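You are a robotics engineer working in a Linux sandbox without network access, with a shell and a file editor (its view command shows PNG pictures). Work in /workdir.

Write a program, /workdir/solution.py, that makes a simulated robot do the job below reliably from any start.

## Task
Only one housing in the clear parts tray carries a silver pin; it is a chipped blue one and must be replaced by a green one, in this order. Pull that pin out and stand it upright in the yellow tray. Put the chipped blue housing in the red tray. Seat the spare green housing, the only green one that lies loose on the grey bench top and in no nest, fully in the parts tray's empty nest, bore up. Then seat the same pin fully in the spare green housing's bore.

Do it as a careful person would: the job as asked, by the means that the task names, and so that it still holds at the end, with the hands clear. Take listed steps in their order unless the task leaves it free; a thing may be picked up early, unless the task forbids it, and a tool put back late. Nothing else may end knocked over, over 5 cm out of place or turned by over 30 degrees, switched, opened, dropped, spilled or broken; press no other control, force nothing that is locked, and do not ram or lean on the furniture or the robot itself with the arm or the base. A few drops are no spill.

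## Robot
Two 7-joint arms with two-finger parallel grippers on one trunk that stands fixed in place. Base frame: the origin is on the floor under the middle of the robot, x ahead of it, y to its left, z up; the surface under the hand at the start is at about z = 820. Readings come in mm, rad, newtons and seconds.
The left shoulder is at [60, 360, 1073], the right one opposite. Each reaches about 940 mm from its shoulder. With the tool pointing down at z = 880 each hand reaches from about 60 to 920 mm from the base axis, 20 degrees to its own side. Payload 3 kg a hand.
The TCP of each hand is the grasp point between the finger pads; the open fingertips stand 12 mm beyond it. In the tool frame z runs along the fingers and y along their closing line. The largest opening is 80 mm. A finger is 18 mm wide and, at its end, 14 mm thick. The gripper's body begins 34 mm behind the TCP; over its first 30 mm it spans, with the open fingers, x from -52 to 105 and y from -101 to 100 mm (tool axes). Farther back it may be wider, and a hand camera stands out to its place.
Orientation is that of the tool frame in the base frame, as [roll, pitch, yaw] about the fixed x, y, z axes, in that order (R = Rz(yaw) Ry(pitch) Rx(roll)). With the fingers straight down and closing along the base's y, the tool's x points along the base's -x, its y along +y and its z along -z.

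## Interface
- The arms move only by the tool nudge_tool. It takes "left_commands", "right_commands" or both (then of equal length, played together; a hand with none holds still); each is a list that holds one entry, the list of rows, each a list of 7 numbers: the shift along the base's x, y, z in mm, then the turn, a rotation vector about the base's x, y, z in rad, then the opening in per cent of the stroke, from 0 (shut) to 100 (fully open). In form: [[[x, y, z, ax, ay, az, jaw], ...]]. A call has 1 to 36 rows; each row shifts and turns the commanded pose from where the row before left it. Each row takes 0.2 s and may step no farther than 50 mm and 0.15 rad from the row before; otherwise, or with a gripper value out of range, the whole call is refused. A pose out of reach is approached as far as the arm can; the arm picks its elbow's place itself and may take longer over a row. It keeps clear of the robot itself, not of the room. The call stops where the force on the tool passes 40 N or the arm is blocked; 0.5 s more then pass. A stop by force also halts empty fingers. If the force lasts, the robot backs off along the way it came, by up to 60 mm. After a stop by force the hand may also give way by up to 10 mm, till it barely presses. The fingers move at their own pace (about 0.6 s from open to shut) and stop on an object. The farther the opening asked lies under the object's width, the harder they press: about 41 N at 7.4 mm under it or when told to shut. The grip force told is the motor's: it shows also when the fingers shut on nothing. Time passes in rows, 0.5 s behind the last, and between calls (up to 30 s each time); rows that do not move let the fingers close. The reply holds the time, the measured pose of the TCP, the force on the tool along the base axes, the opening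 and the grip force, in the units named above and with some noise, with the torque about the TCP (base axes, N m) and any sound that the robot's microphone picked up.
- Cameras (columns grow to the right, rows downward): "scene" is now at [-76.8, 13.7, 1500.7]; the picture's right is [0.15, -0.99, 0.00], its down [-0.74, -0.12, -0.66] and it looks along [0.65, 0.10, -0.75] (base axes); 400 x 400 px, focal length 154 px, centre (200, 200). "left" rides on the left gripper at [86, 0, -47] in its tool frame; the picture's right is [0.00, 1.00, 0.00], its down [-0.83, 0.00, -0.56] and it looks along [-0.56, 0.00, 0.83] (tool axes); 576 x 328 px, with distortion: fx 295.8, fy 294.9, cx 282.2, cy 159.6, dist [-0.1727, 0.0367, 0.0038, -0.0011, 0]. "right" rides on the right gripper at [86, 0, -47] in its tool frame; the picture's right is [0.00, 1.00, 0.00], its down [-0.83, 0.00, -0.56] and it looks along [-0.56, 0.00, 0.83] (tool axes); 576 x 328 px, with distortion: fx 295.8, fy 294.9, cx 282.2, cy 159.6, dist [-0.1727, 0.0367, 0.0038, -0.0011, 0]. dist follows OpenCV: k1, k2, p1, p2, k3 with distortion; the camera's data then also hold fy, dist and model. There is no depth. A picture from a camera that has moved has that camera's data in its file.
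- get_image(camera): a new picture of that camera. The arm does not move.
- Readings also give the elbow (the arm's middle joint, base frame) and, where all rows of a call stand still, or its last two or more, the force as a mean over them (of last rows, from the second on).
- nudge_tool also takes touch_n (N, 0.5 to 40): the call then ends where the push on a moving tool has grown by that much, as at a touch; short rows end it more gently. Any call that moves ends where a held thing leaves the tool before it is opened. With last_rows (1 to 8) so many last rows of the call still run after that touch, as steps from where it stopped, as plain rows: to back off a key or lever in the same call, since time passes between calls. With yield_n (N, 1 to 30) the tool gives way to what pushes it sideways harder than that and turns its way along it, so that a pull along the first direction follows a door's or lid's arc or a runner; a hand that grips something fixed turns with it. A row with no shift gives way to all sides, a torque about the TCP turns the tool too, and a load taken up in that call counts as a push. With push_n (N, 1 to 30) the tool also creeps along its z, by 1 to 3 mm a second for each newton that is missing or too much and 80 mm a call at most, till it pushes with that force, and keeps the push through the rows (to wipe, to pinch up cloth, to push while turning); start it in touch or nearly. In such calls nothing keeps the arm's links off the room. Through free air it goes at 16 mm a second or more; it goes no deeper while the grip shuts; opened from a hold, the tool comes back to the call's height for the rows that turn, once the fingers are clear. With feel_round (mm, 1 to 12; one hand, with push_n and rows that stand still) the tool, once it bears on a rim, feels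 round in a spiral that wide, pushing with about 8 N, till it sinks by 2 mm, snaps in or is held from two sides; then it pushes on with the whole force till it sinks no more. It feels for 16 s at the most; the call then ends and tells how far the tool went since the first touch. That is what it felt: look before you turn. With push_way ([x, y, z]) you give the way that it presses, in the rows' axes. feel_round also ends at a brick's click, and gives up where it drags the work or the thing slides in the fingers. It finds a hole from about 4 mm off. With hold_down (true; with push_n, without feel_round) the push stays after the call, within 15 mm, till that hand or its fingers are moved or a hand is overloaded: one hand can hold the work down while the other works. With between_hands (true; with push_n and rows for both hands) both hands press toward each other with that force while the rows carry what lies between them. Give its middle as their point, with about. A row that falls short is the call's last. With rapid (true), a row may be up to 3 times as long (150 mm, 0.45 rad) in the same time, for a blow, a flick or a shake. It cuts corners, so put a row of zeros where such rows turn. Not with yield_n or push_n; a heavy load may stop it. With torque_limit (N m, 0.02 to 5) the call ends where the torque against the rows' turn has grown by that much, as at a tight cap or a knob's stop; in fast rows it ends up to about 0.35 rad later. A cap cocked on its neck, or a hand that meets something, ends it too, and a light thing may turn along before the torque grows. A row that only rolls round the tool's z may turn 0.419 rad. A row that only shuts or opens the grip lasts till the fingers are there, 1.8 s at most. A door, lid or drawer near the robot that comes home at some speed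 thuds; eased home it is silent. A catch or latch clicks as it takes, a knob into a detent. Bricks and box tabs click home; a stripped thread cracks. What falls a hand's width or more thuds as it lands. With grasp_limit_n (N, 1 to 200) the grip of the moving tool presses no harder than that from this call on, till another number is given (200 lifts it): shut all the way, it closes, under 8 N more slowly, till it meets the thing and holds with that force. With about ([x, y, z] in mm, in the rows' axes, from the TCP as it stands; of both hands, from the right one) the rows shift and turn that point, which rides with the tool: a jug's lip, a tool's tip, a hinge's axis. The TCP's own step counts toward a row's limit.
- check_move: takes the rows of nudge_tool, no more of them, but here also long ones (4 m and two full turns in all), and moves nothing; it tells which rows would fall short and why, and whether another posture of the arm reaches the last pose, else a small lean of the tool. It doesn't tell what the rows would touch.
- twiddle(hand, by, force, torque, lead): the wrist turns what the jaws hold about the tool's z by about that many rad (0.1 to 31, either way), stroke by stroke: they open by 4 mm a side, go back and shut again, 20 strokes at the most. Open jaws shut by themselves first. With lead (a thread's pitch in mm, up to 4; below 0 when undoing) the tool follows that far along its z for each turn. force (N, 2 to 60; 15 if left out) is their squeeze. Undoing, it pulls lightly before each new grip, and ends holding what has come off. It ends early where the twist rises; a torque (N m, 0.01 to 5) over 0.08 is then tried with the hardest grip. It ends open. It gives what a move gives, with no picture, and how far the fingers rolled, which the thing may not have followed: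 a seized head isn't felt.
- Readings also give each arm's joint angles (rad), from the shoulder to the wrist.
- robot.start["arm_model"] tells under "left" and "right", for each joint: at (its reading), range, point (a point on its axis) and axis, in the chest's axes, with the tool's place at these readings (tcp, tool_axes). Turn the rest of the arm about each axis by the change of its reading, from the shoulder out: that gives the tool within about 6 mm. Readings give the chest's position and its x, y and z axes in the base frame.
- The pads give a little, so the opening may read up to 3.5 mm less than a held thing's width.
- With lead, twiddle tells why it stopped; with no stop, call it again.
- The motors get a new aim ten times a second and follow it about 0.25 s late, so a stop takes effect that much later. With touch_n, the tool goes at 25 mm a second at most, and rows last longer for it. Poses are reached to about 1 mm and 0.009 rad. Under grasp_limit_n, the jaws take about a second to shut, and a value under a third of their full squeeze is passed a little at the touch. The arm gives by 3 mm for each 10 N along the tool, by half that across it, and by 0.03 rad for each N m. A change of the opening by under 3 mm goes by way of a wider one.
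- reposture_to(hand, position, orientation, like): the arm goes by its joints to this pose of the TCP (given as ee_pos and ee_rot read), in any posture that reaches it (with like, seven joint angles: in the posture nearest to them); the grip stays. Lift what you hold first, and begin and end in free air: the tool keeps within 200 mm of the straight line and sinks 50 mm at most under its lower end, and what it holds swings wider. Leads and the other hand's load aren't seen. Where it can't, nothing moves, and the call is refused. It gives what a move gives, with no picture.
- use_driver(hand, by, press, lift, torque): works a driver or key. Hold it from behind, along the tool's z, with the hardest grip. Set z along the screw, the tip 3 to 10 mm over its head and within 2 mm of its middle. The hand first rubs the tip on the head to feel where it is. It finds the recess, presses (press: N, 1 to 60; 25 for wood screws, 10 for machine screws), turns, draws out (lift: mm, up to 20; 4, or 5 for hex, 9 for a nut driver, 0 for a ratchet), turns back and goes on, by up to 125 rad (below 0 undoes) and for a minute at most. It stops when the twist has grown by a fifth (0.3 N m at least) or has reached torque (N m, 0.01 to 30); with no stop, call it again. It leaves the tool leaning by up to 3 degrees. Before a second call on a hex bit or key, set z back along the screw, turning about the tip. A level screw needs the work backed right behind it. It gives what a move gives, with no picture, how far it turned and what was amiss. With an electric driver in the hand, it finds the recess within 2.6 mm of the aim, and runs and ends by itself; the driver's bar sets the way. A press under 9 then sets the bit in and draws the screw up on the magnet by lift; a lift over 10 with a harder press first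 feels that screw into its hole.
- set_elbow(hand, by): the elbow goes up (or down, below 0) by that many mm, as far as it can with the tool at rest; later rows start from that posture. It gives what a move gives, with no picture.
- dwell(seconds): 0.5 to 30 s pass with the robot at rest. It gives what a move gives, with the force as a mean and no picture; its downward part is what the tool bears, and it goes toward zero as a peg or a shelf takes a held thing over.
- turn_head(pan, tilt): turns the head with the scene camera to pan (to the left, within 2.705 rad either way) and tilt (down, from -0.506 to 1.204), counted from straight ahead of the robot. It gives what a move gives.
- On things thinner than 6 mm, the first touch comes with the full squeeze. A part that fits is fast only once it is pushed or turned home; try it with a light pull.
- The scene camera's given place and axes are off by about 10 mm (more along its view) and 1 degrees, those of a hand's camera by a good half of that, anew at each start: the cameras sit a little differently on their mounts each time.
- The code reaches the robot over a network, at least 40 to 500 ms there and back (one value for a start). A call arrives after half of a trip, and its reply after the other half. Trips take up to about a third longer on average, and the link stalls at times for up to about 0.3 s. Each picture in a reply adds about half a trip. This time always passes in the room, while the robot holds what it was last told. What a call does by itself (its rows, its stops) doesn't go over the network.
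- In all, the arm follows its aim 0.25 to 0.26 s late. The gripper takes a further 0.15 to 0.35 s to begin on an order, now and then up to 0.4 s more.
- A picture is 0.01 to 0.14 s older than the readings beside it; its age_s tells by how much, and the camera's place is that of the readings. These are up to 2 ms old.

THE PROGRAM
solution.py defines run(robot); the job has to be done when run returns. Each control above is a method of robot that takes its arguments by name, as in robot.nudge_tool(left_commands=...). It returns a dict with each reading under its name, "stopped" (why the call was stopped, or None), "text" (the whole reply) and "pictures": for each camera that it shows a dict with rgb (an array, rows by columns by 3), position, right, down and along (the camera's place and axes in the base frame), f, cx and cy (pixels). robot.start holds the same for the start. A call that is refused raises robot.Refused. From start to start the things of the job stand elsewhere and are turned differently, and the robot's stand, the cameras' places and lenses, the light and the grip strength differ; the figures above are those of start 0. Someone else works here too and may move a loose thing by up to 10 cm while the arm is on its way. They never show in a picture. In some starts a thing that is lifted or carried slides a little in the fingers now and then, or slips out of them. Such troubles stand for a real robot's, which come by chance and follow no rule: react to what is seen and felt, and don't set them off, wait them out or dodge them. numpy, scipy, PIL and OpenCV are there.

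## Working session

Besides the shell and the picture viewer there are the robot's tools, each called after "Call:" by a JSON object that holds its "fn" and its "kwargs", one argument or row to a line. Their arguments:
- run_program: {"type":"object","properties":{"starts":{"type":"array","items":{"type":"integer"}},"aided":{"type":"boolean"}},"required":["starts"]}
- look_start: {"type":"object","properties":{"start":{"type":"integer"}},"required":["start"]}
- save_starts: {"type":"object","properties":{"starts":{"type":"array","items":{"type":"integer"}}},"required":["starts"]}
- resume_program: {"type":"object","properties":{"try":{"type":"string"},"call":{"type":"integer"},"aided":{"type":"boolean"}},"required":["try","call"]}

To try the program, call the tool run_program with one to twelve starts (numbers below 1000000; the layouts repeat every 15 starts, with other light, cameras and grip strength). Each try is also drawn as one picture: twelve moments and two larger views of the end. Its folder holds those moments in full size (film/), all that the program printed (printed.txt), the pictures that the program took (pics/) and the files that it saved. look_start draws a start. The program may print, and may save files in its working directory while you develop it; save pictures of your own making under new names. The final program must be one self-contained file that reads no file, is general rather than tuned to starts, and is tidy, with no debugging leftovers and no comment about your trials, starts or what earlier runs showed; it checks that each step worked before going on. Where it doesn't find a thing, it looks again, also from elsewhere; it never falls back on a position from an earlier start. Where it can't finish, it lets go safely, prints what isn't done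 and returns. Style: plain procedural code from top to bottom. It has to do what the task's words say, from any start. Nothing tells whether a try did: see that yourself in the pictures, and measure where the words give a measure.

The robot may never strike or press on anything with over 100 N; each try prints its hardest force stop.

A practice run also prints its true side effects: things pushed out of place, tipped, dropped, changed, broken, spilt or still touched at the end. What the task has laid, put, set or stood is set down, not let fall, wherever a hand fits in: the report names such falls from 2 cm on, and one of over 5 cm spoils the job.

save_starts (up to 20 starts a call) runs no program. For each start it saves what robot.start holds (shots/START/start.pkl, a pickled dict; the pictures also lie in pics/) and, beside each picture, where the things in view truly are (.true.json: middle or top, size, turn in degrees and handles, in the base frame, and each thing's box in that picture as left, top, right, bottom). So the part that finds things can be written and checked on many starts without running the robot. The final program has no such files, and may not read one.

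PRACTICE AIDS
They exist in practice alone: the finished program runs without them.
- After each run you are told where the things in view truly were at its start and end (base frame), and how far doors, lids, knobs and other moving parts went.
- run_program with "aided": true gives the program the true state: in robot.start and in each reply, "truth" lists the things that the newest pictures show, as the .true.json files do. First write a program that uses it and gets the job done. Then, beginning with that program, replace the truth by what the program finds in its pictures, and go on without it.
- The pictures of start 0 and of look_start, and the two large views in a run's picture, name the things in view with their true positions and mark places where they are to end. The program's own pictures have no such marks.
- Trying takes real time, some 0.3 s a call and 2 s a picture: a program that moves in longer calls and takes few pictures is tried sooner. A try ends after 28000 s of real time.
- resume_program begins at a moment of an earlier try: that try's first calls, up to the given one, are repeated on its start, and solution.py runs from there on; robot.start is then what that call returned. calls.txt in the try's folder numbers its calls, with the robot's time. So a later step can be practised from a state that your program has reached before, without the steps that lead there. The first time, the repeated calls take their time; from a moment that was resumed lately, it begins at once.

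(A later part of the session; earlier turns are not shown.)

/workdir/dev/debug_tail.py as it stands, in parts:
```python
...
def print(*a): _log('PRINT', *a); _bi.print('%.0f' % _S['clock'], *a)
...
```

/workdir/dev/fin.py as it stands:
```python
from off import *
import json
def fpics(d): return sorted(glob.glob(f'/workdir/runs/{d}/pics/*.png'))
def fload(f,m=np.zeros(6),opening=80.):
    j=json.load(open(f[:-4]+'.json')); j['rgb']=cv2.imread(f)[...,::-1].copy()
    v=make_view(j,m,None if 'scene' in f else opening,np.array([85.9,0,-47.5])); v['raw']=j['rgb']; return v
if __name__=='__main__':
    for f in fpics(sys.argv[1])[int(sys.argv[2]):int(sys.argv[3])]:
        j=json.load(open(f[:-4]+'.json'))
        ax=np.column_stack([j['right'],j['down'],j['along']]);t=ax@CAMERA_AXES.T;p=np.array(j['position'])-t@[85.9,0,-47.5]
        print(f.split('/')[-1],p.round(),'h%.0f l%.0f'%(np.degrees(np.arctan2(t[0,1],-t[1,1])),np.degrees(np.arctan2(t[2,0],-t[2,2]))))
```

```bash
cd /workdir/dev; cat src/a_head.py src/d_move.py
```

```text
"""Replace the chipped blue housing in the parts tray by the spare green one, and move its pin over.

The nest lies at the edge of reach, so the hand works leaning, with its camera on the far side looking
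straight down. Parts are measured by fitting their outlines to the hand camera's pictures, where they
lie and again in the fingers. Lengths are in mm, angles in rad, places in the base frame. A pose is a
pair (rotation matrix, position); a part's own origin is the middle of its foot.
"""
from itertools import product

import cv2
import numpy as np
from scipy.optimize import least_squares
from scipy.spatial.transform import Rotation

UP = np.array([0.0, 0.0, 1.0])
LEVEL = np.eye(3)

# The bench and the things on it.
BENCH_Z = 820.0
OPEN_BENCH_X = (190.0, 740.0)
NEST_ABOVE_BENCH = 67.0
TRAY_HALF, TRAY_HEIGHT, TRAY_FLOOR = np.array([95.0, 62.5]), 35.0, 4.0
TRAY_WALL = [(0.0, TRAY_HEIGHT), (4.0, 24.0), (7.5, 14.0), (11.0, TRAY_FLOOR)]  # inward from the rim, height
PIN_RADIUS, PIN_LENGTH = 12.5, 48.0
PIN_REVERSED = (np.diag([1.0, -1.0, -1.0]), UP * PIN_LENGTH)
FLANGE_HALF, FLANGE_CORNER, FLANGE_TOP = (28.85, 23.85), 8.0, 5.0
BOSS_RADIUS = {"green": 20.15, "blue": 18.1}
HEIGHT = {"green": 20.0, "blue": 23.0, "pin": PIN_LENGTH}
BORE_RADIUS = (13.55, 13.1)
NEST_HALF, NEST_RIM, NEST_PLAY = (31.4, 26.4), 3.8, 5.0
HUES = {"green": (68, 92), "blue": (108, 130), "yellow": (18, 34), "red": (172, 8)}

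# The station's furniture as seen from the nest: x from, x to, y from, y to, height above the bench.
PLATFORMS = [(-151, 151, -208, 46, 70.5), (-158, 160, 55, 360, 60)]
KEEP_OFF = [(-151, 151, -490, -208, 100), (0, 70, 210, 280, 85),  # the blue housings
            (-372, -260, 98, 335, 54), (-340, -292, 114, 320, 76),  # the control box and its controls
            (-366, -206, -457, -351, 62), (-380, -280, -700, -480, 75),  # the pin block and the plugs
            (-220, -145, 190, 295, 600)]  # the post
OTHER_NESTS = [(x, y, 0) for x in (-99.5, 0, 100.5) for y in (0, -80, -160) if x or y]
WHITE_TRAY = (-281, -124, 0)
MAP_CELL, MAP_ORIGIN, MAP_SHAPE = 2.0, np.array([0.0, -900.0]), (620, 900)

# The robot.
CAMERA_AXES = Rotation.from_euler("xyz", [-34.2, 0.0, 90.0], degrees=True).as_matrix()
MOUNT_SPREAD = np.array([4.0, 4.0, 4.0, 0.008, 0.008, 0.008])
SIDE = {"left": 1, "right": -1}
SHOULDER = np.array([60.0, 360.0, 1073.0])
PARK = np.array([400.0, 540.0, 1130.0])
ELBOW_UP = [0.3, 0.3, 0.0, 2.1, 0.0, 0.5, -3.0]
LEAN = np.radians(29)
TRAVEL_Z, CARRY_Z = 975.0, 930.0
GRIP_HEIGHT = {"green": 21.5, "blue": 23.0, "pin": 40.0}
GRIP_WIDTH = {"green": 39.3, "blue": 35.5, "pin": 24.3}
TOPPLES_AT = {"green": 0.7, "blue": 0.7, "pin": 0.2}
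ON_ITS_SIDE = {"green": 1.8, "blue": 1.8, "pin": np.pi / 2}
FAINT, DOUBTFUL, SURE = 0.1, 0.28, 0.45
MOST_TROUBLES, MOST_ALIKE = 40, 10


# ---------------------------------------------------------------- moving a hand

def hand_rot(heading, lean):
    """The tool's orientation with the fingers leaning toward the heading, and the camera on that side."""
    return turn(UP * heading) @ turn([0.0, -lean, 0.0]) @ np.diag([1.0, -1.0, -1.0])


def reading(job, name):
    return job["reply"][job["hand"] + "_" + name]


def arm(job):
    return job["arms"][job["hand"]]


def hand_pose(job):
    """The tool's orientation, place, heading and lean as measured."""
    rot = Rotation.from_euler("xyz", reading(job, "ee_rot")).as_matrix()
    heading = nearest_angle(np.arctan2(rot[0, 1], -rot[1, 1]), arm(job)["heading"])
    return rot, reading(job, "ee_pos") + arm(job)["offset"], heading, np.arctan2(rot[2, 0], -rot[2, 2])


def shoulder(job):
    return SHOULDER * (1, SIDE[job["hand"]], 1)


def radial(job, place):
    """The heading from the shoulder to the place."""
    return float(np.arctan2(*(place - shoulder(job))[1::-1]))


def in_steps(start, waypoints, step, angle=0.125):
    """Small steps on the straight lines through waypoints, all given as (place, heading, lean)."""
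    steps = []
    for last, point in zip([start] + waypoints, waypoints):
        change = [new - old for new, old in zip(point, last)]
        count = int(max(np.linalg.norm(change[0]) / step, np.hypot(*change[1:]) / angle)) + 1
        steps += [[old + by * k / count for old, by in zip(last, change)] for k in range(1, count + 1)]
    return steps


def rows_to(job, waypoints, step, angle=0.125):
    """Rows that take the tool straight through the waypoints."""
    (rot, place, *attitude), rows = hand_pose(job), []
    for new_place, heading, lean in in_steps((place, *attitude), waypoints, step, angle):
        new_rot = hand_rot(heading, lean)
        rows.append([*new_place - place, *Rotation.from_matrix(new_rot @ rot.T).as_rotvec(), arm(job)["jaw"]])
        rot, place = new_rot, new_place
    return np.array(rows).tolist()


def still(job, count):
    return [[0.0] * 6 + [arm(job)["jaw"]]] * count


def check_hold(job):
    """Raise an error if the held part has left the fingers."""
    part = job["held"]
    if part and reading(job, "gripper_width") < part["width"] - 2:
        job["reply"] = job["robot"].dwell(seconds=0.6)
        part["width"] = reading(job, "gripper_width")
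        if part["width"] < 10:
            job["held"], part["last_seen"] = None, hand_pose(job)[1]
            arm(job)["jaw"] = 100.0
            play(job, [[0.0, 0.0, 3.0, 0.0, 0.0, 0.0, 100.0]] * 2)
            raise RuntimeError(f"the {part['name']} slipped out of the fingers")


def play(job, rows, **options):
    """Play rows on the working hand. Returns whether they ended at a touch; any other stop is an error."""
    for first in range(0, len(rows), 36):
        commands = {job["hand"] + "_commands": [rows[first:first + 36]]}
        job["reply"] = job["robot"].nudge_tool(**commands, **options)
        arm(job)["heading"] += sum(row[5] for row in rows[first:first + 36]) / 2
        arm(job)["heading"] = hand_pose(job)[2]
        stopped = job["reply"]["stopped"]
        check_hold(job)
        if stopped and ("as much as was asked" in stopped or "feel_round" in options):
            return True
        if stopped:
            raise RuntimeError(stopped)
    return False


def move(job, place, heading=None, lean=None, step=30.0, **options):
    _, _, old_heading, old_lean = hand_pose(job)
    point = (place, old_heading if heading is None else heading, old_lean if lean is None else lean)
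    return play(job, rows_to(job, [point], step), **options)


def settle(job, place, heading, lean, within=0.5):
    """Go to a pose close by, and make up for what the arm misses it by."""
    for _ in range(4):
        move(job, place, heading, lean, step=15.0)
        if apart(hand_pose(job)[1], place) < within:
            break
    if np.linalg.norm(hand_pose(job)[1] - place) > 4:
        raise RuntimeError("the hand does not reach its place")


def set_jaw(job, opening):
    """Open the fingers to so many mm, or shut them."""
    arm(job)["jaw"] = float(np.clip(opening / 0.8, 0, 100))
    play(job, still(job, 2))


def hub(job, z):
    """The free place in front of the nest, where the hand can turn all the way round."""
    return at_height(job["station"] + (-360, -60, 0), z)


def route(job, place, heading, lean):
    """Waypoints over everything on the bench. Wide turns, and ways into or out of the station, go by the hub."""
    _, start, old_heading, old_lean = hand_pose(job)
    z = CARRY_Z + GRIP_HEIGHT[job["held"]["kind"]] if job["held"] else TRAVEL_Z
    points = [(at_height(start, z), old_heading, old_lean)] if start[2] < z - 3 else []
    if job["station"] is not None:
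        via = hub(job, max(z, (start[2] + place[2]) / 2))
        if abs(heading - old_heading) > 2.0:
            points += [(via, old_heading, old_lean), (via, heading, lean)]
        elif (start[0] > via[0] + 15) != (place[0] > via[0] + 15):
            points.append((via, heading, lean) if place[0] > start[0] else (via, old_heading, old_lean))
    if place[2] < z - 3:
        points.append((at_height(place, z), heading, lean))
    return points + [(place, heading, lean)]


def kept_low(job, waypoints):
    """The same way with the held part low, where it cannot fall far, but clear of all that it passes."""
    part, start, end = job["held"], hand_pose(job)[1:], waypoints[-1]
    heights = np.maximum(widened(obstacles(job, part), 14.0), BENCH_Z + TRAY_HEIGHT)
    points = np.vstack([gripper(part["width"]), apply(part["grasp"], skin(part["kind"]))])
    level = [(at_height(place, start[0][2]), heading, lean) for place, heading, lean in waypoints]
    steps = [start] + in_steps(start, level, 22.0)
    least = [place[2] + 15 - clearance(heights, apply((hand_rot(*attitude), place), points))
             for place, *attitude in steps]
    least = np.minimum(least, CARRY_Z + GRIP_HEIGHT[part["kind"]])
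    least[[0, -1]] = np.maximum(least[[0, -1]], [start[0][2], end[0][2]])
    ramp = 16.0 * np.arange(len(steps))
    levels = (least - np.abs(ramp[:, None] - ramp)).max(1)
    return [(at_height(place, z), *attitude) for (place, *attitude), z in zip(steps, levels)] + [end]


def follow(job, waypoints):
    rows = rows_to(job, kept_low(job, waypoints), 30.0, 0.13) if job["held"] else rows_to(job, waypoints, 45.0)
    play(job, rows + still(job, 4))


def wound_up(job):
    return np.abs(reading(job, "joint angles")[:5:2]).max() > 1.8


def unwind(job, heading=0.0, lean=LEAN):
    """At the hub, take the arm into the posture that reaches farthest, with its elbow up."""
    for z in TRAVEL_Z + np.arange(0, 160, 20):
        follow(job, route(job, hub(job, z), heading, lean))
        job["reply"] = job["robot"].set_elbow(hand=job["hand"], by=300)
        try:
            job["reply"] = job["robot"].reposture_to(hand=job["hand"], position=reading(job, "ee_pos"),
                                                     orientation=reading(job, "ee_rot"), like=ELBOW_UP)
        except job["robot"].Refused:
            continue
        return check_hold(job)


def travel(job, place, heading, lean=LEAN):
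    if apart(place, shoulder(job)) > 700 and wound_up(job):
        unwind(job, heading, lean)
    follow(job, route(job, place, heading, lean))


def in_reach(job, waypoints):
    rows = rows_to(job, waypoints, 150.0, 0.4)
    return "every row is in reach" in job["robot"].check_move(**{job["hand"] + "_commands": [rows]})["text"]


def park(job):
    """Take the working hand to its side, out of the head camera's sight of the bench."""
    side = SIDE[job["hand"]]
    if apart(hand_pose(job)[1], PARK * (1, side, 1)) > 20:
        travel(job, PARK * (1, side, 1), side * np.pi / 3, 0.0)


def use_hand(job, hand):
    if hand != job["hand"]:
        park(job)
        job["hand"] = hand


def look(job):
    """A view from the working hand's camera. It also ties the tool's readings to that camera."""
    picture = job["robot"].get_image(camera=job["hand"])["pictures"][job["hand"]]
    view = make_view(picture, arm(job)["mount"], reading(job, "gripper_width"), arm(job)["camera_at"])
    arm(job)["offset"] = view["tool"][1] - reading(job, "ee_pos")
    return view


def look_down_on(job, place, heading, height=110.0):
    travel(job, place + UP * height - 45 * outward(heading), heading)
    return look(job)


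def look_from_two_sides(job, place, height, turned=0.0):
    """Two views of a place, taken side by side from within reach and well away from the post."""
    nest, aside = job["nest"][1], 25 + 0.17 * height
    if place[0] > nest[0] - 420:
        place = np.array([place[0], min(place[1], nest[1] + 50 - aside), place[2]])
    distance, heading = apart(place, shoulder(job)), radial(job, place)
    place = place - max(distance - 870 + 60 * turned, 0) * outward(heading)
    # Near the shoulder the hand comes from the side, so that the wrist has room.
    heading += SIDE[job["hand"]] * (turned + 1.4 * np.clip((560 - distance) / 150, 0, 1))
    arm(job)["jaw"] = 100.0
    return [look_down_on(job, place + way * aside * outward(heading + np.pi / 2), heading, height) for way in (1, -1)]


def survey(job):
    """Views from above that together show the station and the bench before it, taken from the same places each time."""
    (x, y, _), side = job["station"], SIDE[job["hand"]]
    places = [(x - 70, y), (x - 70, y - 120), (x - 280, y - 160),
              (x - 490, -170 * side), (x - 490, 60 * side), (x - 280, y)]
    arm(job)["jaw"] = 100.0
    return [look_down_on(job, at_height(place, BENCH_Z), radial(job, job["station"]), 265.0) for place in places]


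def look_over_bench(job):
    """A view from the head camera."""
    park(job)
    return make_view(job["robot"].get_image(camera="scene")["pictures"]["scene"], np.zeros(6))
```

```bash
cd /workdir/dev; cat src/f_job.py
```

```text
# ---------------------------------------------------------------- handling parts

def grasp_heading(job, part):
    """A heading to take a standing part with, or None. The spare must then fit the nest with the hand reaching out."""
    (rot, place), kind, side = part["pose"], part["kind"], SIDE[job["hand"]]
    straight, tray = radial(job, place), job["trays"]["yellow"]
    if kind == "green":
        fitting = radial(job, job["nest"][1]) + yaw_of(rot) - yaw_of(job["nest"][0])
        best = nearest_angle(fitting, straight + side * 1.1 * (place[0] < OPEN_BENCH_X[1]), np.pi)
        options = [best + side * turned + slack for slack in (0.0, 0.2, -0.2) for turned in (0.0, np.pi)]
    else:
        best = tray_heading(job, tray) if tray and apart(tray[0], place) < 100 else straight
        if not part["astray"]:
            return best
        options = [best] + list(headings_at(job, place, 25)[1:])
    heights, grip = widened(obstacles(job, part), 3.0), place + UP * GRIP_HEIGHT[kind]
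    for heading in sorted(options, key=lambda option: apart(place - 100 * outward(option), shoulder(job)) < 330):
        hand = apply((hand_rot(heading, LEAN), grip), gripper(GRIP_WIDTH[kind] + 13))
        if clearance(heights, hand) > 1 and in_reach(job, route(job, grip, heading, LEAN)):
            return heading
    return None


def look_again(job, part, reach):
    """Refine a standing part's pose in a new view; the pose is forgotten if the part is no longer there."""
    rot, place = part["pose"]
    pose, quality = fit_standing([look(job)], looks_like(job, part, place), place, reach, [yaw_of(rot)])
    part.update(pose=pose if quality > 0.35 else None, last_seen=place)
    if part["pose"] is None:
        raise RuntimeError(f"the {part['name']} is no longer where it was")
    return pose[1] + UP * GRIP_HEIGHT[part["kind"]]


def take_standing(job, part, heading):
    """Take a standing part by its top, with the lean that the nest calls for."""
    kind = part["kind"]
    arm(job)["jaw"] = (GRIP_WIDTH[kind] + 13) / 0.8
    travel(job, part["pose"][1] + UP * (GRIP_HEIGHT[kind] + 40), heading)
    grip = look_again(job, part, 10.0)
    settle(job, grip + UP * 26, heading, LEAN, 1.5)
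    if move(job, grip + UP * 7, heading, LEAN, step=5.0, touch_n=6):
        part["pose"] = None
        part["tried"].append((grip, heading))
        raise RuntimeError(f"the hand met something on its way down to the {part['name']}")
    grip = look_again(job, part, 4.0)
    settle(job, grip + UP * 6, heading, LEAN, 0.8)
    move(job, grip, heading, LEAN, step=2.0, touch_n=3)
    shut_on(job, part, part["pose"], GRIP_WIDTH[kind] - 2.5, GRIP_WIDTH[kind] + 2.5)
    part["astray"] = False


def upright_lean(part):
    """The lean at which the held part is upright."""
    return np.arctan2(part["grasp"][0][0, 2], -part["grasp"][0][2, 2])


def pick(job, part):
    """Get the part into the hand by its top, whatever it takes: a search, or a change of grasp on the bench."""
    for _ in range(16):
        if job["held"] is part and not part["astray"] and abs(upright_lean(part) - LEAN) < 0.17:
            return
        if job["held"]:
            set_on_bench(job)
            continue
        if wound_up(job):
            unwind(job)
        if part["pose"] is None:
            locate(job, part)
        else:
            standing = tilt_of(part["pose"][0]) < 0.09 and len(part["tried"]) % 3 < 2
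            heading = grasp_heading(job, part) if standing else None
            if heading is None:
                take_as_it_lies(job, part)
            else:
                take_standing(job, part, heading)
    raise RuntimeError(f"the {part['name']} could not be taken by its top")


def hand_for(job, place, yaw=None):
    """The hand's place, heading and lean that hold the part upright with its foot at the place."""
    rot, foot = job["held"]["grasp"]
    heading, lean = hand_pose(job)[2], upright_lean(job["held"])
    if yaw is not None:
        heading = nearest_angle(yaw - yaw_of(hand_rot(0.0, lean) @ rot), heading, np.pi)
    return place - hand_rot(heading, lean) @ foot, heading, lean


def lower(job, place, rim=0.0, yaw=None):
    """Lower the held part till it stands at the place, passing a rim of that height. Returns its pose."""
    for _ in range(3):
        move(job, *hand_for(job, place + UP * (rim + 16), yaw), step=20.0)
        look_in_hand(job)
        if rim:
            settle(job, *hand_for(job, place + UP * (rim + 6), yaw), within=0.8)
            look_in_hand(job)
            settle(job, *hand_for(job, place + UP * (rim + 2.5), yaw), within=0.4)
        touched = press_down(job, place)
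        pose = look_in_hand(job)
        if rim and pose[1][2] > place[2] + 2.2:
            play(job, still(job, 2), push_n=10, push_way=[0, 0, -1], feel_round=4)
            touched = press_down(job, place)
            pose = look_in_hand(job)
        if touched and pose[1][2] < place[2] + (2.2 if rim else 4.0) and tilt_of(pose[0]) < 0.1:
            return pose
        move(job, hand_pose(job)[1] + UP * (rim + 10), step=8.0)
    raise RuntimeError(f"the {job['held']['name']} does not go all the way down")


def press_down(job, place):
    """Go straight down till the held part touches, at most a little below the place."""
    drop = compose(hand_pose(job)[:2], job["held"]["grasp"])[1][2] - place[2] + 7
    return play(job, [[0.0, 0.0, -2.5, 0.0, 0.0, 0.0, 0.0]] * max(int(drop / 2.5), 2), touch_n=4)


def let_go(job, pose):
    """Open the fingers, rise, and measure from two views how the part stands."""
    part, job["held"] = job["held"], None
    part["last_seen"] = pose[1]
    set_jaw(job, GRIP_WIDTH[part["kind"]] + 22)
    _, place, heading, lean = hand_pose(job)
    move(job, place + UP * 40, heading, lean, step=12.0)
    views = [look(job), look_down_on(job, pose[1], heading)]
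    kind = looks_like(job, part, pose[1])
    found, quality = fit_standing(views, kind, pose[1], 4.0, [yaw_of(pose[0])], 3.0, 1e-4 if "pin" in kind else 0.05)
    if quality < 0.35:
        raise RuntimeError(f"the {part['name']} does not stand where it was set down")
    part["pose"] = found
    return found


# ---------------------------------------------------------------- the job

def put_in_tray(job, part, colour):
    pick(job, part)
    floor = find_tray(job, colour)
    travel(job, *hand_for(job, floor + UP * 60))
    _, place = let_go(job, lower(job, floor))
    tray = job["trays"][colour]
    if apart(place, tray[0]) > 30 or abs(place[2] - floor[2]) > 5:
        raise RuntimeError(f"the {part['name']} does not stand on the floor of the {colour} tray")
    part["pose"] = (part["pose"][0], at_height(place, floor[2]))


def stand_pin_in_yellow_tray(job):
    put_in_tray(job, job["pin"], "yellow")


def put_blue_in_red_tray(job):
    put_in_tray(job, job["blue"], "red")


def look_at_nest(job, kind, pose):
    """Measure the nest, or the housing in it, past the part in the hand. None if it does not show."""
    view = look_down_on(job, pose[1], radial(job, pose[1]), 74.0)
    found, quality = fit_standing([view], kind, pose[1], 5.0, [yaw_of(pose[0])])
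    return found if quality > 0.3 else None


def seat_green_in_nest(job):
    pick(job, job["green"])
    nest = look_at_nest(job, "nest", job["nest"])
    if nest is None:
        raise RuntimeError("the nest does not show empty")
    job["nest"] = nest
    look_in_hand(job)
    rot, place = let_go(job, lower(job, nest[1], NEST_RIM, yaw_of(nest[0])))
    if apart(place, nest[1]) > NEST_PLAY or place[2] > nest[1][2] + 2.2 or tilt_of(rot) > 0.055:
        raise RuntimeError("the spare does not lie flat in the nest")
    job["green"]["pose"] = (turn(UP * yaw_of(rot)), at_height(place, nest[1][2]))


def seat_pin_in_green(job):
    pick(job, job["pin"])
    green = job["green"]["pose"] = look_at_nest(job, "green", job["green"]["pose"])
    if green is None or apart(green[1], job["nest"][1]) > NEST_PLAY:
        job["todo"].insert(0, STEPS[-2])
        raise RuntimeError("the spare is no longer seated in the nest")
    look_in_hand(job)
    _, place = let_go(job, lower(job, green[1], HEIGHT["green"]))
    if apart(place, job["nest"][1]) > NEST_PLAY + 1 or place[2] > green[1][2] + 3:
        raise RuntimeError("the pin is not all the way in the bore")


STEPS = [("finding the housing with the pin", find_pinned_housing),
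         ("standing the pin in the yellow tray", stand_pin_in_yellow_tray),
         ("putting the chipped housing in the red tray", put_blue_in_red_tray),
         ("seating the spare housing in the nest", seat_green_in_nest),
         ("seating the pin in the spare housing", seat_pin_in_green)]


def set_held_part_aside(job):
    if job["held"]:
        set_on_bench(job)


def lower_held_part_here(job):
    if job["held"]:
        move(job, at_height(hand_pose(job)[1], BENCH_Z), step=5.0, touch_n=3)
        job["held"] = None
        set_jaw(job, reading(job, "gripper_width") + 16)


def attempt(job, words, step):
    """Carry out a step. Returns what went wrong, if anything did."""
    try:
        return step(job)
    except (RuntimeError, job["robot"].Refused) as trouble:
        print(f"{words}: {trouble}")
        return str(trouble)


def new_arm(start, hand):
    rot = Rotation.from_euler("xyz", start[hand + "_ee_rot"]).as_matrix()
    camera_at = (np.array(start["pictures"][hand]["position"]) - start[hand + "_ee_pos"]) @ rot
    return {"camera_at": camera_at, "mount": np.zeros(6), "offset": np.zeros(3),
            "heading": SIDE[hand] * np.pi, "jaw": 100.0}


def run(robot):
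    job = {"robot": robot, "reply": robot.start, "arms": {hand: new_arm(robot.start, hand) for hand in SIDE},
           "hand": "right", "held": None, "nest": None, "station": None, "pan": 0.0, "todo": list(STEPS)}
    for kind, name in (("pin", "pin"), ("blue", "chipped housing"), ("green", "spare housing")):
        job[kind] = {"kind": kind, "name": name, "pose": None, "last_seen": None, "astray": False, "tried": []}
    todo, troubles = job["todo"], []
    while todo and len(troubles) < MOST_TROUBLES and max(map(troubles.count, troubles), default=0) < MOST_ALIKE:
        trouble = attempt(job, *todo[0])
        if trouble:
            troubles.append(trouble)
        else:
            todo.pop(0)
    for step in (set_held_part_aside, lower_held_part_here, park, park):
        attempt(job, "clearing the hands", step)
    print("Not done: " + "; ".join(words for words, _ in todo) if todo else "The job is done.")
```

```bash
cd /workdir/dev; python3 fin.py 026_start123 28 38; ls ../runs/026_start123 ../runs/026_start123/film; cat ../runs/026_start123/pics/115_right.json | head -60; ls -la ../runs/026_start123/pics | head -20
```

```text
091_right.png [ 270. -218. 1022.] h-53 l29
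094_right.png [ 361. -163.  945.] h-56 l29
096_right.png [ 283. -219.  947.] h-56 l29
101_right.png [ 348. -224.  883.] h172 l29
104_right.png [ 351. -231.  847.] h172 l29
115_right.png [ 566. -124.  893.] h20 l29
131_right.png [827. -84. 961.] h20 l29
132_right.png [827. -84. 961.] h20 l29
134_right.png [871. -71. 928.] h19 l29
136_right.png [871. -71. 918.] h19 l30
../runs/026_start123:
calls.txt
film
film.png
pics
printed.txt
solution.py

../runs/026_start123/film:
00_0s.png
01_17s.png
02_32s.png
03_53s.png
04_74s.png
05_87s.png
06_105s.png
07_122s.png
08_154s.png
09_187s.png
10_210s.png
11_249s.png
{"position": [615.4, -106.7, 975.8], "right": [0.3357, -0.942, 0.0009], "down": [-0.938, -0.3343, 0.0917], "along": [-0.086, -0.0317, -0.9958], "f": 295.8, "cx": 282.2, "cy": 159.6, "fy": 294.9, "dist": [-0.1727, 0.0367, 0.0038, -0.0011, 0], "model": "radial", "age_s": 0.043}total 12228
drwxr-xr-x 2 agent agent   4096 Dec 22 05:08 .
drwxr-xr-x 4 agent agent   4096 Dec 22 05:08 ..
-rw-r--r-- 1 agent agent    274 Jan  1  1970 000_left.json
-rw-r--r-- 1 agent agent 250993 Jan  1  1970 000_left.png
-rw-r--r-- 1 agent agent    275 Jan  1  1970 000_right.json
-rw-r--r-- 1 agent agent 257780 Jan  1  1970 000_right.png
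-rw-r--r-- 1 agent agent    197 Jan  1  1970 000_scene.json
-rw-r--r-- 1 agent agent 245200 Jan  1  1970 000_scene.png
-rw-r--r-- 1 agent agent    192 Jan  1  1970 005_scene.json
-rw-r--r-- 1 agent agent 249503 Jan  1  1970 005_scene.png
-rw-r--r-- 1 agent agent    277 Jan  1  1970 008_right.json
-rw-r--r-- 1 agent agent 274709 Jan  1  1970 008_right.png
-rw-r--r-- 1 agent agent    279 Jan  1  1970 010_right.json
-rw-r--r-- 1 agent agent 267005 Jan  1  1970 010_right.png
-rw-r--r-- 1 agent agent    278 Jan  1  1970 013_right.json
-rw-r--r-- 1 agent agent 257754 Jan  1  1970 013_right.png
-rw-r--r-- 1 agent agent    276 Jan  1  1970 016_right.json
-rw-r--r-- 1 agent agent 267004 Jan  1  1970 016_right.png
-rw-r--r-- 1 agent agent    279 Jan  1  1970 018_right.json
```

```bash
cd /workdir/dev; cat src/e1_find.py src/e2_stray.py | cut -c1-170 | head -330
```

```text
# ---------------------------------------------------------------- finding things

ALL_YAWS = np.radians(np.arange(0, 180, 15))


def neighbours(spot, spots):
    return sum(20 < apart(spot, other) < 135 for other in spots)


def blue_candidates(scene):
    """Blue housings in the parts tray, those among green ones first."""
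    middle = np.array([800.0, 0.0, BENCH_Z + NEST_ABOVE_BENCH + 10])
    greens, blues = colour_spots(scene, "green", middle, 540.0, 0.12), colour_spots(scene, "blue", middle, 540.0, 0.04)
    nested = [spot for spot in blues if neighbours(spot, greens + blues) > 1]
    return sorted(nested, key=lambda spot: neighbours(spot, blues) - neighbours(spot, greens))


def inspect(job, spot):
    """Look at a blue housing from close by. If it carries a pin, measure it, the pin and their nest."""
    use_hand(job, "left" if spot[1] > -20 else "right")
    job["station"], level = spot, BENCH_Z + NEST_ABOVE_BENCH
    heading = radial(job, spot)
    views = [look_down_on(job, at_height(spot, level) - 20 * outward(heading), heading, 180.0)]
    calibrate(views)
    spots = colour_spots(views[0], "blue", spot, 110.0, 0.2)
    if not spots:
        return False
    place = at_height(min(spots, key=lambda other: apart(other, spot)), level)
    place = fit_standing(views, "seated pin", place, 16.0)[0][1]
    heading = radial(job, place)
    views.append(look_down_on(job, place, heading))
    travel(job, place + UP * 78, heading)
    views.append(look(job))
    greens = [fit_standing(views[:1], "green", at_height(other, level), 10.0, ALL_YAWS)
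              for other in colour_spots(views[0], "green", place + UP * 10, 120.0)]
    level, _ = calibrate(views, [pose for pose, quality in greens if quality > 0.4])
    pin, pin_quality = fit_standing(views, "seated pin", at_height(place, level), 6.0)
    nest, nest_quality = fit_standing(views[1:], "nest", pin[1], 4.0, ALL_YAWS)
    if pin_quality < 0.65 or nest_quality < 0.45:
        return False
    job["nest"], job["station"] = nest, nest[1]
    job["pin"]["pose"], job["blue"]["pose"] = pin, nest
    return True


def find_pinned_housing(job):
    for hand in ("right", "left"):
        use_hand(job, hand)
    job["robot"].turn_head(pan=job["pan"], tilt=0.8)
    job["pan"] = 0.2 - job["pan"]
    job["scene"] = look_over_bench(job)
    if not any(inspect(job, spot) for spot in blue_candidates(job["scene"])[:3]):
        raise RuntimeError("no blue housing with a pin in it was found")
    job["trays"] = {colour: tray_in_scene(job, colour) for colour in ("yellow", "red")}
    job["green"]["last_seen"] = next(iter(loose_in_scene(job, "green")), None)
    job["survey"] = survey(job)


def tray_in_scene(job, colour):
    return tray_in_view(job["scene"], colour, np.array([480.0, 0.0, BENCH_Z]), 561.0)


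def loose_in_scene(job, kind):
    """Where the head camera shows a housing's colour on the open bench."""
    nest = job["nest"][1]
    spots = colour_spots(job["scene"], kind, np.array([nest[0] - 500, 0.0, BENCH_Z + 10]), 420.0, 0.06)
    return [spot for spot in spots if OPEN_BENCH_X[0] < spot[0] < nest[0] - 170 and spot[1] < nest[1] + 380]


def measure_tray(job, colour, views):
    """Refine the tray's place by its rim, if that shows well enough."""
    middle, yaw = job["trays"][colour]
    (rot, place), quality = fit_standing(views, colour, at_height(middle, BENCH_Z), 18.0, yaw + span(0.09, 0.03))
    if quality > 0.5:
        job["trays"][colour] = place + UP * TRAY_FLOOR, yaw_of(rot)


def find_tray(job, colour):
    """Bring the hand over the tray and return the middle of its floor."""
    tray = job["trays"][colour]
    for height in (105.0, 150.0, 150.0, 180.0, 150.0):
        if tray is None:
            job["scene"] = look_over_bench(job)
            tray = tray_in_scene(job, colour)
            continue
        aimed, heading = tray[0], tray_heading(job, tray)
        view = look_down_on(job, aimed, heading, height)
        tray = job["trays"][colour] = tray_in_view(view, colour, aimed, 240.0)
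        if tray and apart(tray[0], aimed) < 45 and abs(tray_heading(job, tray) - heading) < 0.2:
            measure_tray(job, colour, [view])
            return job["trays"][colour][0]
    raise RuntimeError(f"the {colour} tray was not found")


def tray_heading(job, tray):
    """A heading at which the ends of the gripper's body stay over the tray, not over what stands beside it."""
    across = nearest_angle(tray[1] + np.pi / 2, radial(job, tray[0]) - 0.2, np.pi)
    return across + np.clip(radial(job, tray[0]) - across, -0.7, 0.7)


def in_nest(job, place):
    return apart(place, job["nest"][1]) < 8


def looks_like(job, part, place):
    in_bore = in_nest(job, place) and place[2] < job["nest"][1][2] + HEIGHT["green"] - 3
    return "seated pin" if part["kind"] == "pin" and in_bore else part["kind"]


def guesses_for(job, kind, views, middle, reach):
    """Where within reach of the middle the views show something of the kind. A wide search leaves out fixed things."""
    floor = floor_at(job, plane(middle, reach + 36, 1.5 if kind == "pin" else 3.0))
    free = (np.abs(floor - middle)[..., :2] < reach).all(-1) & (floor[..., 0] > OPEN_BENCH_X[0])
    if reach > 30:
        half = {"green": NEST_HALF, "blue": None, "pin": (12.0, 12.0)}[kind]
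        fixed = [job["nest"][1] + offset + rounded_box(half, 2.0, 0.0) for offset in OTHER_NESTS if half]
        free &= height_at(widened(height_map(furniture(job, KEEP_OFF) + fixed), 6.0), floor) == BENCH_Z
    if kind == "pin":
        on_a_housing = [] if on_open_bench(middle) else [18.0]
        return [guess for z in [0.0] + on_a_housing for guess in pin_guesses(views, floor + UP * z, free)]
    shown = np.mean([colour_at(view, kind, floor + UP * 12) > 0 for view in views], 0)
    return [(spot, HOUSING_ATTITUDES, 1.0) for spot in patches(shown * free, floor, 0.12)[:2]]


def runs_into_a_housing(job, kind, pose):
    """Whether a part in this pose would pass through one of the other housings."""
    middle, lowest = middle_of(kind, pose), apply(pose, skin(kind))[:, 2].min()
    feet = [job[other]["pose"][1] for other in BOSS_RADIUS if other != kind and job[other]["pose"] is not None]
    in_bore = 5.0 if kind == "pin" and abs(pose[0][2, 2]) > 0.995 else 0.0
    return any(in_bore <= apart(middle, foot) < (27 if kind == "pin" else 18) and lowest < foot[2] + 14
               for foot in feet + list(job["nest"][1] + OTHER_NESTS))


def matches(job, part, views, middle, reach):
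    """Poses in which the part fits the views while it rests on something, with their scores, best first."""
    kind, found = part["kind"], []
    near, around = [widened(obstacles(job, part), margin) for margin in (6.0, 30.0)]
    for spot, rots, likeness in guesses_for(job, kind, views, middle, reach):
        doubt = 0.9 ** sum(apart(spot, place) < 30 for place, _ in part["tried"])
        fits = fit_any_way_up(views, kind, spot, rots, np.clip(height_at(around, spot) - spot[2], 0, 35) + 30)
        for pose, quality in sorted(fits, key=lambda each: -each[1]):
            points = apply(pose, skin(kind))
            resting = points[:, 2].min() > spot[2] - 7 and clearance(near, points) < 6
            if resting and not runs_into_a_housing(job, kind, pose):
                found.append((quality * likeness * doubt, pose))
                break
    return sorted(found, key=lambda each: -each[0])


def look_closely(job, part, place, reach=60.0):
    """The score and pose of the part if it lies within reach of the place, else a score of 0.

    A weak match gets a second pair of views, from another side.
    """
    views = []
    for turned in (0.0, 0.8):
        views += look_from_two_sides(job, floor_at(job, place), 125.0, turned)
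        for colour, tray in job["trays"].items():
            if tray and apart(place, tray[0]) < 150:
                measure_tray(job, colour, views)
        found = next(iter(matches(job, part, views, place, reach)), (0.0, None))
        if not FAINT / 2 < found[0] < SURE:
            break
    return found if found[0] > FAINT else (0.0, None)


def changes(job):
    """Places that look different since the first survey, and not because a housing stands there now."""
    points = floor_at(job, plane(job["station"] * (1, 0.5, 1) - (330, 0, 0), 540.0, 2.0)) + UP * PIN_RADIUS
    changed, seen = np.sum([differs(*pair, points) for pair in zip(job["survey"], survey(job))], 0)
    share = changed / np.maximum(seen, 1) * (points[..., 0] > OPEN_BENCH_X[0])
    for pose in (job[kind]["pose"] for kind in BOSS_RADIUS):
        if pose is not None:
            share *= np.linalg.norm((points - pose[1])[..., :2], axis=2) > 38
    return peaks(cv2.GaussianBlur(np.float32(share), (0, 0), 7.0), points, 0.14, 42, 14)


def places_to_search(job, part):
    """First where a housing was last, then where the head camera shows its colour, then all over the bench."""
    last = job["nest"][1] if part["last_seen"] is None else part["last_seen"]
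    yield last
    job["scene"] = look_over_bench(job)
    yield from loose_in_scene(job, part["kind"])[:2]
    sweep = [(-70, -60), (-280, -20), (-280, -240), (-500, -20), (-500, 220), (-500, -260)]
    yield from sorted((job["nest"][1] + (x, y, 0) for x, y in sweep), key=lambda place: apart(place, last))


def housing_leads(job, part):
    """Where a housing may lie, and how far from there. A spare lost among its like is told by what has changed."""
    last = part["last_seen"]
    if part["kind"] == "green" and last is not None and not on_open_bench(last):
        yield from ((spot, 30.0) for spot in sorted(changes(job), key=lambda spot: apart(spot, last)))
    for place in places_to_search(job, part):
        views = look_from_two_sides(job, floor_at(job, place), 200.0)
        found = matches(job, part, views, place, 225.0)
        yield from ((middle_of(part["kind"], pose), 60.0) for score, pose in found if score > DOUBTFUL)


def pin_leads(job):
    """The pin has no colour, and much looks a little like it; so it is sought where things have changed."""
    changed = changes(job)
    return [(spot, 24.0) for spot in changed] + [(job["nest"][1], 30.0)] + [(spot, 60.0) for spot in changed]


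def locate(job, part):
    """Search for a part that may lie any way up. A doubtful match counts only if no better one turns up."""
    best = (DOUBTFUL, None)
    for place, reach in pin_leads(job) if part["kind"] == "pin" else housing_leads(job, part):
        score, pose = look_closely(job, part, place, reach)
        # A faint match counts for more right where something has changed.
        best = max(best, (score * (2.5 if reach < 30 else 1.0), pose), key=lambda each: each[0])
        if best[0] >= SURE:
            break
    if best[1] is None:
        raise RuntimeError(f"the {part['name']} was not found")
    note_pose(job, part, best[1])


def note_pose(job, part, pose):
    """Keep the pose of a part that was found lying about. One that is all but upright is taken to stand."""
    if pose is not None:
        part["last_seen"] = middle_of(part["kind"], pose)
        if part["kind"] == "pin" and pose[0][2, 2] < 0:
            pose = compose(pose, PIN_REVERSED)
        if tilt_of(pose[0]) < 0.09:
            foot, floor = pose[1], height_at(obstacles(job, part), pose[1])
            pose = turn(UP * yaw_of(pose[0])), at_height(foot, floor if abs(foot[2] - floor) < 3 else foot[2])
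    part.update(pose=pose, astray=True)


def look_in_hand(job):
    """Measure how the held part sits in the fingers now, and return its pose in the base frame."""
    part, view = job["held"], look(job)
    kind, spread = looks_like(job, part, apply(view["tool"], part["grasp"][1])), [3, 1, 3, 0.015, 0.05, 0.05]
    grasp, quality = fit_pose([view], kind, part["grasp"], spread, held=True)
    if quality < 0.75 and kind != "seated pin":
        rot, foot = part["grasp"]
        shifts = grid(span(15.0, 1.5), [0.0], span(15.0, 1.5))
        nods = [turn([0.0, angle, 0.0]) for angle in span(0.21, 0.07)]
        guesses = [(nod @ rot @ turn(UP * yaw), nod @ foot)
                   for nod in nods for yaw in ([0.0] if kind == "pin" else span(0.6, 0.1))]
        scores = np.array([shift_scores(view, kind, compose(view["tool"], guess), shifts @ view["tool"][0].T)
                           for guess in guesses])
        for g in np.argsort(-scores.max(1))[:3]:
            other = fit_pose([view], kind, (guesses[g][0], guesses[g][1] + shifts[scores[g].argmax()]), spread, True)
            if other[1] > quality + 0.03:
                grasp, quality = other
    if quality > 0.4:
        part["grasp"] = grasp
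    return compose(view["tool"], part["grasp"])


# ---------------------------------------------------------------- parts that lie any way up

def holds(kind):
    """Where a part can be gripped: height on its axis, offset from it, width, and the axis across its flats, if any."""
    if kind == "pin":
        return ([(z, 0, 2 * PIN_RADIUS, None) for z in (5, 14, 24, 34, 43)]
                + [(PIN_LENGTH / 2, offset, PIN_LENGTH, 2) for offset in (-5, 0, 5)])
    return ([(HEIGHT[kind] - down, 0, 2 * BOSS_RADIUS[kind], None) for down in (0, 4)]
            + [(FLANGE_TOP / 2, offset, 2 * FLANGE_HALF[axis], axis) for axis in (0, 1) for offset in (-7, 0, 7)])


def headings_at(job, place, step):
    """Headings all the way round, within the range of the wrist."""
    return radial(job, place) + SIDE[job["hand"]] * np.radians(np.arange(-50, 300, step))


def arm_has_room(job, place, rot):
    """Whether the wrist is within reach, and not so far round the post that the forearm would meet it."""
    wrist, nest = place - 190 * rot[:, 2], job["nest"][1]
    return np.linalg.norm(wrist - shoulder(job)) < 803 and (wrist[0] < nest[0] - 220 or wrist[1] < nest[1] + 135)


def short_of_upright(lean, height):
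    """How far a lean lies beyond those at which the hand clears the bench, with the TCP at that height."""
    lean = nearest_angle(lean, 0.0)
    return abs(lean - np.clip(lean, -0.3, 0.65 + height / 70))


def opening_for(points, width, skew):
    """How far the fingers must open round a part's points in the tool's frame; None if they get no fair grip."""
    between = points[np.abs(points[:, 0]) < 10.5]
    gripped, spread = [2 * np.abs(between[between[:, 2] < depth, 1]).max(initial=0) for depth in (8.5, 13)]
    fair = gripped > width - 3 and spread < (width + 22 * np.sin(skew)) / np.cos(skew) + 1.5
    return spread + 8 if fair and points[:, 2].min() > -32 else None


def possible_grasps(job, part):
    """Ways to take the part as it lies, whatever stands round it. The cost favours those that can stand it up."""
    kind, pose, found = part["kind"], part["pose"], []
    points, axis = apply(pose, skin(kind)), pose[0][:, 2]
    headings, level_axis = headings_at(job, pose[1], 5), pose[0][:, np.abs(pose[0][2]).argmin()]
    headings += nearest_angle(np.arctan2(level_axis[1], level_axis[0]) - headings[0], 0.0, np.radians(5))
    for heading, (z, offset, width, flats) in product(headings, holds(kind)):
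        across = np.abs(outward(heading + np.pi / 2) @ pose[0]).clip(0, 1)
        skew = np.arcsin(across[2]) if flats is None else np.arccos(across[flats])
        tipped = np.arctan2(axis @ outward(heading), axis[2])
        leans = (-0.45, -0.35, -0.17, 0, 0.17, 0.35, 0.43, LEAN, 0.7) if skew < 0.45 else ()
        for lean, lift in product(leans, (2, 4.5, 8) if flats is None else (2, 5, 9, 13, 17)):
            rot, place = hand_rot(heading, lean), apply(pose, UP * z) + UP * lift + offset * outward(heading)
            opening = opening_for((points - place) @ rot, width, skew)
            if opening is None:
                continue
            short = [short_of_upright(lean + tipped, z)]
            short += [short_of_upright(lean + tipped + np.pi, PIN_LENGTH - z)] if kind == "pin" else []
            cost = 4 * skew + lift / 12 + abs(offset) / 20 + 0.1 * abs(lean - 0.2) + abs(z - HEIGHT[kind] / 2) / 200
            cost += 1.2 if flats == 2 else 3 * min(*short, 0.3) + 0.2 * min(short)
            # An upturned housing is first laid on the long edge of its flange, by a grasp that leans back.
            cost += 0.8 * (kind != "pin" and axis[2] < -0.7 and (flats != 0 or lean > -0.1))
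            cost += 0.05 * abs(heading - radial(job, place))
            cost += sum(apart(place, old) < 12 and abs(heading - turned) < 0.3 for old, turned in part["tried"])
            found.append({"cost": cost, "at": (place, heading, lean), "rot": rot, "width": width, "opening": opening,
                          "reverse": np.argmin(short) == 1, "points": apply((rot, place), gripper(opening))})
    return found


def shut_on(job, part, pose, least, most):
    """Shut the fingers on the part, check the width between them, and lift it."""
    opening = arm(job)["jaw"] * 0.8
    set_jaw(job, 0)
    rot, place, heading, lean = hand_pose(job)
    part.update(pose=None, last_seen=middle_of(part["kind"], pose))
    if not least < reading(job, "gripper_width") < most:
        set_jaw(job, opening)
        raise RuntimeError(f"the fingers did not shut on the {part['name']}")
    rot, foot = compose(invert((rot, place)), pose)
    centred = foot - (0, middle_of(part["kind"], (rot, foot))[1], 0)
```

```bash
cd /workdir; cp solution.py dev/solution_v4_final.py; cat > solution.py <<'EOF'
def run(robot):
    print(robot.start["text"])
    print({k: v for k, v in robot.start.items() if k in ("stopped",)})
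EOF
```

```text
(no output)
```

Call:
{"fn": "resume_program", "kwargs": {
  "try": "026_start123",
  "call": 92
}}

```text
start 123: the program ran to its end; ended at 165 s after 0 calls; force stops 0; side effects: spare housing is still touched; picture: runs/027_start123/film.png
truly, at the start (base frame, mm): hold tray top [400.0, 3.0, 822.0], turned -164.0 degrees; chipped bearing housing middle [871.0, -71.0, 898.0], turned -90.0 degrees; reject tray middle [590.0, -335.0, 837.0], turned -90.0 degrees; spare bearing housing middle [350.0, -228.0, 830.0], turned -118.0 degrees; middle left green nest top [871.0, -71.0, 887.0], turned -90.0 degrees; bore top [350.0, -228.0, 820.0], turned -98.0 degrees; recipe dial middle [555.0, 117.0, 880.0], turned to -45.0 degrees (shut -45.0, open 45.0); beacon switch middle [555.0, 172.0, 880.0], turned to 90.0 degrees (shut 0.0, open 90.0); inspect button middle [555.0, 62.0, 880.0], slid to -0.0 (shut 0.0, open 4.0); camera switch middle [555.0, 225.0, 880.0], turned to 90.0 degrees (shut 0.0, open 90.0); aluminium pin middle [533.0, -449.0, 853.0], turned -90.0 degrees; pass tray middle [590.0, -195.0, 837.0], turned -90.0 degrees; aluminium pin middle [637.0, -449.0, 853.0], turned -90.0 degrees; hold tray middle [400.0, 3.0, 837.0], turned -164.0 degrees; aluminium pin middle [585.0, -501.0, 853.0], turned -90.0 degrees; bearing housing middle [772.0, -336.0, 898.0], turned -91.0 degrees
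truly, at the end (base frame, mm): short aluminium pin middle [402.0, 2.0, 848.0], turned -61.0 degrees; hold tray top [400.0, 3.0, 822.0], turned -164.0 degrees; chipped bearing housing middle [589.0, -334.0, 835.0], turned -159.0 degrees; reject tray middle [590.0, -335.0, 837.0], turned -90.0 degrees; spare bearing housing middle [509.0, -133.0, 880.0], turned 55.0 degrees; middle left green nest top [871.0, -71.0, 887.0], turned -90.0 degrees; bore top [509.0, -133.0, 870.0], turned 75.0 degrees; pass tray middle [590.0, -195.0, 837.0], turned -90.0 degrees; hold tray middle [400.0, 3.0, 837.0], turned -164.0 degrees; inspect button middle [555.0, 62.0, 880.0], slid to -0.0 (shut 0.0, open 4.0); recipe dial middle [555.0, 117.0, 880.0], turned to -45.0 degrees (shut -45.0, open 45.0); bearing housing middle [772.0, -151.0, 897.0], turned -90.0 degrees; bearing housing middle [772.0, -71.0, 897.0], turned -91.0 degrees; bearing housing middle [772.0, -231.0, 897.0], turned -90.0 degrees; beacon switch middle [555.0, 172.0, 880.0], turned to 90.0 degrees (shut 0.0, open 90.0); bearing housing middle [772.0, -336.0, 898.0], turned -91.0 degrees
truly, parts that move: recipe dial turns from -45 (shut) to 45 (open) degrees: -45 at the start, -45 to -45 on the way, -45 at the end; beacon switch turns from 0 (shut) to 90 (open) degrees: 90 at the start, 90 to 90 on the way, 90 at the end; inspect button slides from 0 (shut) to 4 (open) mm: -0 at the start, -0 to -0 on the way, -0 at the end; camera switch turns from 0 (shut) to 90 (open) degrees: 90 at the start, 90 to 90 on the way, 90 at the end
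clock: 164.6
left_ee_pos: [399.8, 540.3, 1130.1]
left_ee_rot: [3.14, 0.002, 1.047]
left_contact_force: [0.4, -1.0, -0.8]
left_wrist_torque: [0.02, -0.01, -0.02]
left_gripper_width: 79.8
left_grasp_force: 0.0
left_joint angles: [0.34, -0.723, -0.674, 2.429, -0.435, 1.339, -2.187]
left_elbow: [-73.6, 461.7, 1352.9]
right_ee_pos: [509.6, -133.1, 891.7]
right_ee_rot: [-3.134, -0.504, -0.267]
right_contact_force: [0.3, 0.4, -1.3]
right_wrist_torque: [-0.02, -0.01, 0.01]
right_gripper_width: 39.7
right_grasp_force: 39.2
right_joint angles: [-1.264, -0.543, 1.958, 2.569, 0.606, 0.105, -2.653]
right_elbow: [73.2, -155.0, 1329.6]
right joints allow a turn about the tool's z of: [5.236, -2.094]
chest position: [0.1, -0.0, 1073.0]
chest axes: [[1.0, 0.0, 0.0], [0.0, 1.0, 0.0001], [0.0, -0.0001, 1.0]]
head pan, tilt: [0.0, 0.801]
{'stopped': None}
```

Call:
{"fn": "resume_program", "kwargs": {
  "try": "026_start123",
  "call": 93
}}

```text
start 123: the program ran to its end; ended at 167 s after 0 calls; force stops 0; side effects: spare housing is still touched; picture: runs/028_start123/film.png
truly, at the start (base frame, mm): hold tray top [400.0, 3.0, 822.0], turned -164.0 degrees; chipped bearing housing middle [871.0, -71.0, 898.0], turned -90.0 degrees; reject tray middle [590.0, -335.0, 837.0], turned -90.0 degrees; spare bearing housing middle [350.0, -228.0, 830.0], turned -118.0 degrees; middle left green nest top [871.0, -71.0, 887.0], turned -90.0 degrees; bore top [350.0, -228.0, 820.0], turned -98.0 degrees; recipe dial middle [555.0, 117.0, 880.0], turned to -45.0 degrees (shut -45.0, open 45.0); beacon switch middle [555.0, 172.0, 880.0], turned to 90.0 degrees (shut 0.0, open 90.0); inspect button middle [555.0, 62.0, 880.0], slid to -0.0 (shut 0.0,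 open 4.0); camera switch middle [555.0, 225.0, 880.0], turned to 90.0 degrees (shut 0.0, open 90.0); aluminium pin middle [533.0, -449.0, 853.0], turned -90.0 degrees; pass tray middle [590.0, -195.0, 837.0], turned -90.0 degrees; aluminium pin middle [637.0, -449.0, 853.0], turned -90.0 degrees; hold tray middle [400.0, 3.0, 837.0], turned -164.0 degrees; aluminium pin middle [585.0, -501.0, 853.0], turned -90.0 degrees; bearing housing middle [772.0, -336.0, 898.0], turned -91.0 degrees
truly, at the end (base frame, mm): short aluminium pin middle [402.0, 2.0, 848.0], turned -61.0 degrees; hold tray top [400.0, 3.0, 822.0], turned -164.0 degrees; chipped bearing housing middle [589.0, -334.0, 835.0], turned -159.0 degrees; reject tray middle [590.0, -335.0, 837.0], turned -90.0 degrees; spare bearing housing middle [566.0, -124.0, 881.0], turned 90.0 degrees; middle left green nest top [871.0, -71.0, 887.0], turned -90.0 degrees; bore top [566.0, -124.0, 871.0], turned 110.0 degrees; pass tray middle [590.0, -195.0, 837.0], turned -90.0 degrees; inspect button middle [555.0, 62.0, 880.0], slid to -0.0 (shut 0.0, open 4.0); bearing housing middle [772.0, -151.0, 897.0], turned -90.0 degrees; bearing housing middle [772.0, -71.0, 897.0], turned -91.0 degrees; hold tray middle [400.0, 3.0, 837.0], turned -164.0 degrees; bearing housing middle [772.0, -231.0, 897.0], turned -90.0 degrees; recipe dial middle [555.0, 117.0, 880.0], turned to -45.0 degrees (shut -45.0, open 45.0); bearing housing middle [772.0, -336.0, 898.0], turned -91.0 degrees; beacon switch middle [555.0, 172.0, 880.0], turned to 90.0 degrees (shut 0.0, open 90.0)
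truly, parts that move: recipe dial turns from -45 (shut) to 45 (open) degrees: -45 at the start, -45 to -45 on the way, -45 at the end; beacon switch turns from 0 (shut) to 90 (open) degrees: 90 at the start, 90 to 90 on the way, 90 at the end; inspect button slides from 0 (shut) to 4 (open) mm: -0 at the start, -0 to -0 on the way, -0 at the end; camera switch turns from 0 (shut) to 90 (open) degrees: 90 at the start, 90 to 90 on the way, 90 at the end
clock: 166.9
left_ee_pos: [399.7, 540.6, 1130.1]
left_ee_rot: [3.14, 0.002, 1.047]
left_contact_force: [0.4, -0.9, -0.8]
left_wrist_torque: [0.01, -0.01, -0.02]
left_gripper_width: 79.8
left_grasp_force: 0.0
left_joint angles: [0.34, -0.723, -0.674, 2.429, -0.435, 1.339, -2.187]
left_elbow: [-73.6, 461.7, 1352.9]
right_ee_pos: [566.9, -123.6, 892.7]
right_ee_rot: [3.14, -0.508, 0.345]
right_contact_force: [0.4, 0.4, -1.3]
right_wrist_torque: [-0.02, -0.01, 0.01]
right_gripper_width: 39.7
right_grasp_force: 39.2
right_joint angles: [-2.485, -0.274, 2.857, 2.477, -0.405, -0.117, -2.67]
right_elbow: [200.2, -279.0, 1357.6]
right hand out of reach, approached as far as the arm can: row 8 (row 8: joint 3 at its end (1 is at the shoulder); short by 5.0 mm and 0.0 rad)
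right joints allow a turn about the tool's z of: [4.887, -1.396]
chest position: [0.2, 0.1, 1073.0]
chest axes: [[1.0, 0.0, 0.0], [0.0, 1.0, 0.0], [0.0, 0.0, 1.0]]
head pan, tilt: [0.0, 0.801]
{'stopped': None}
```

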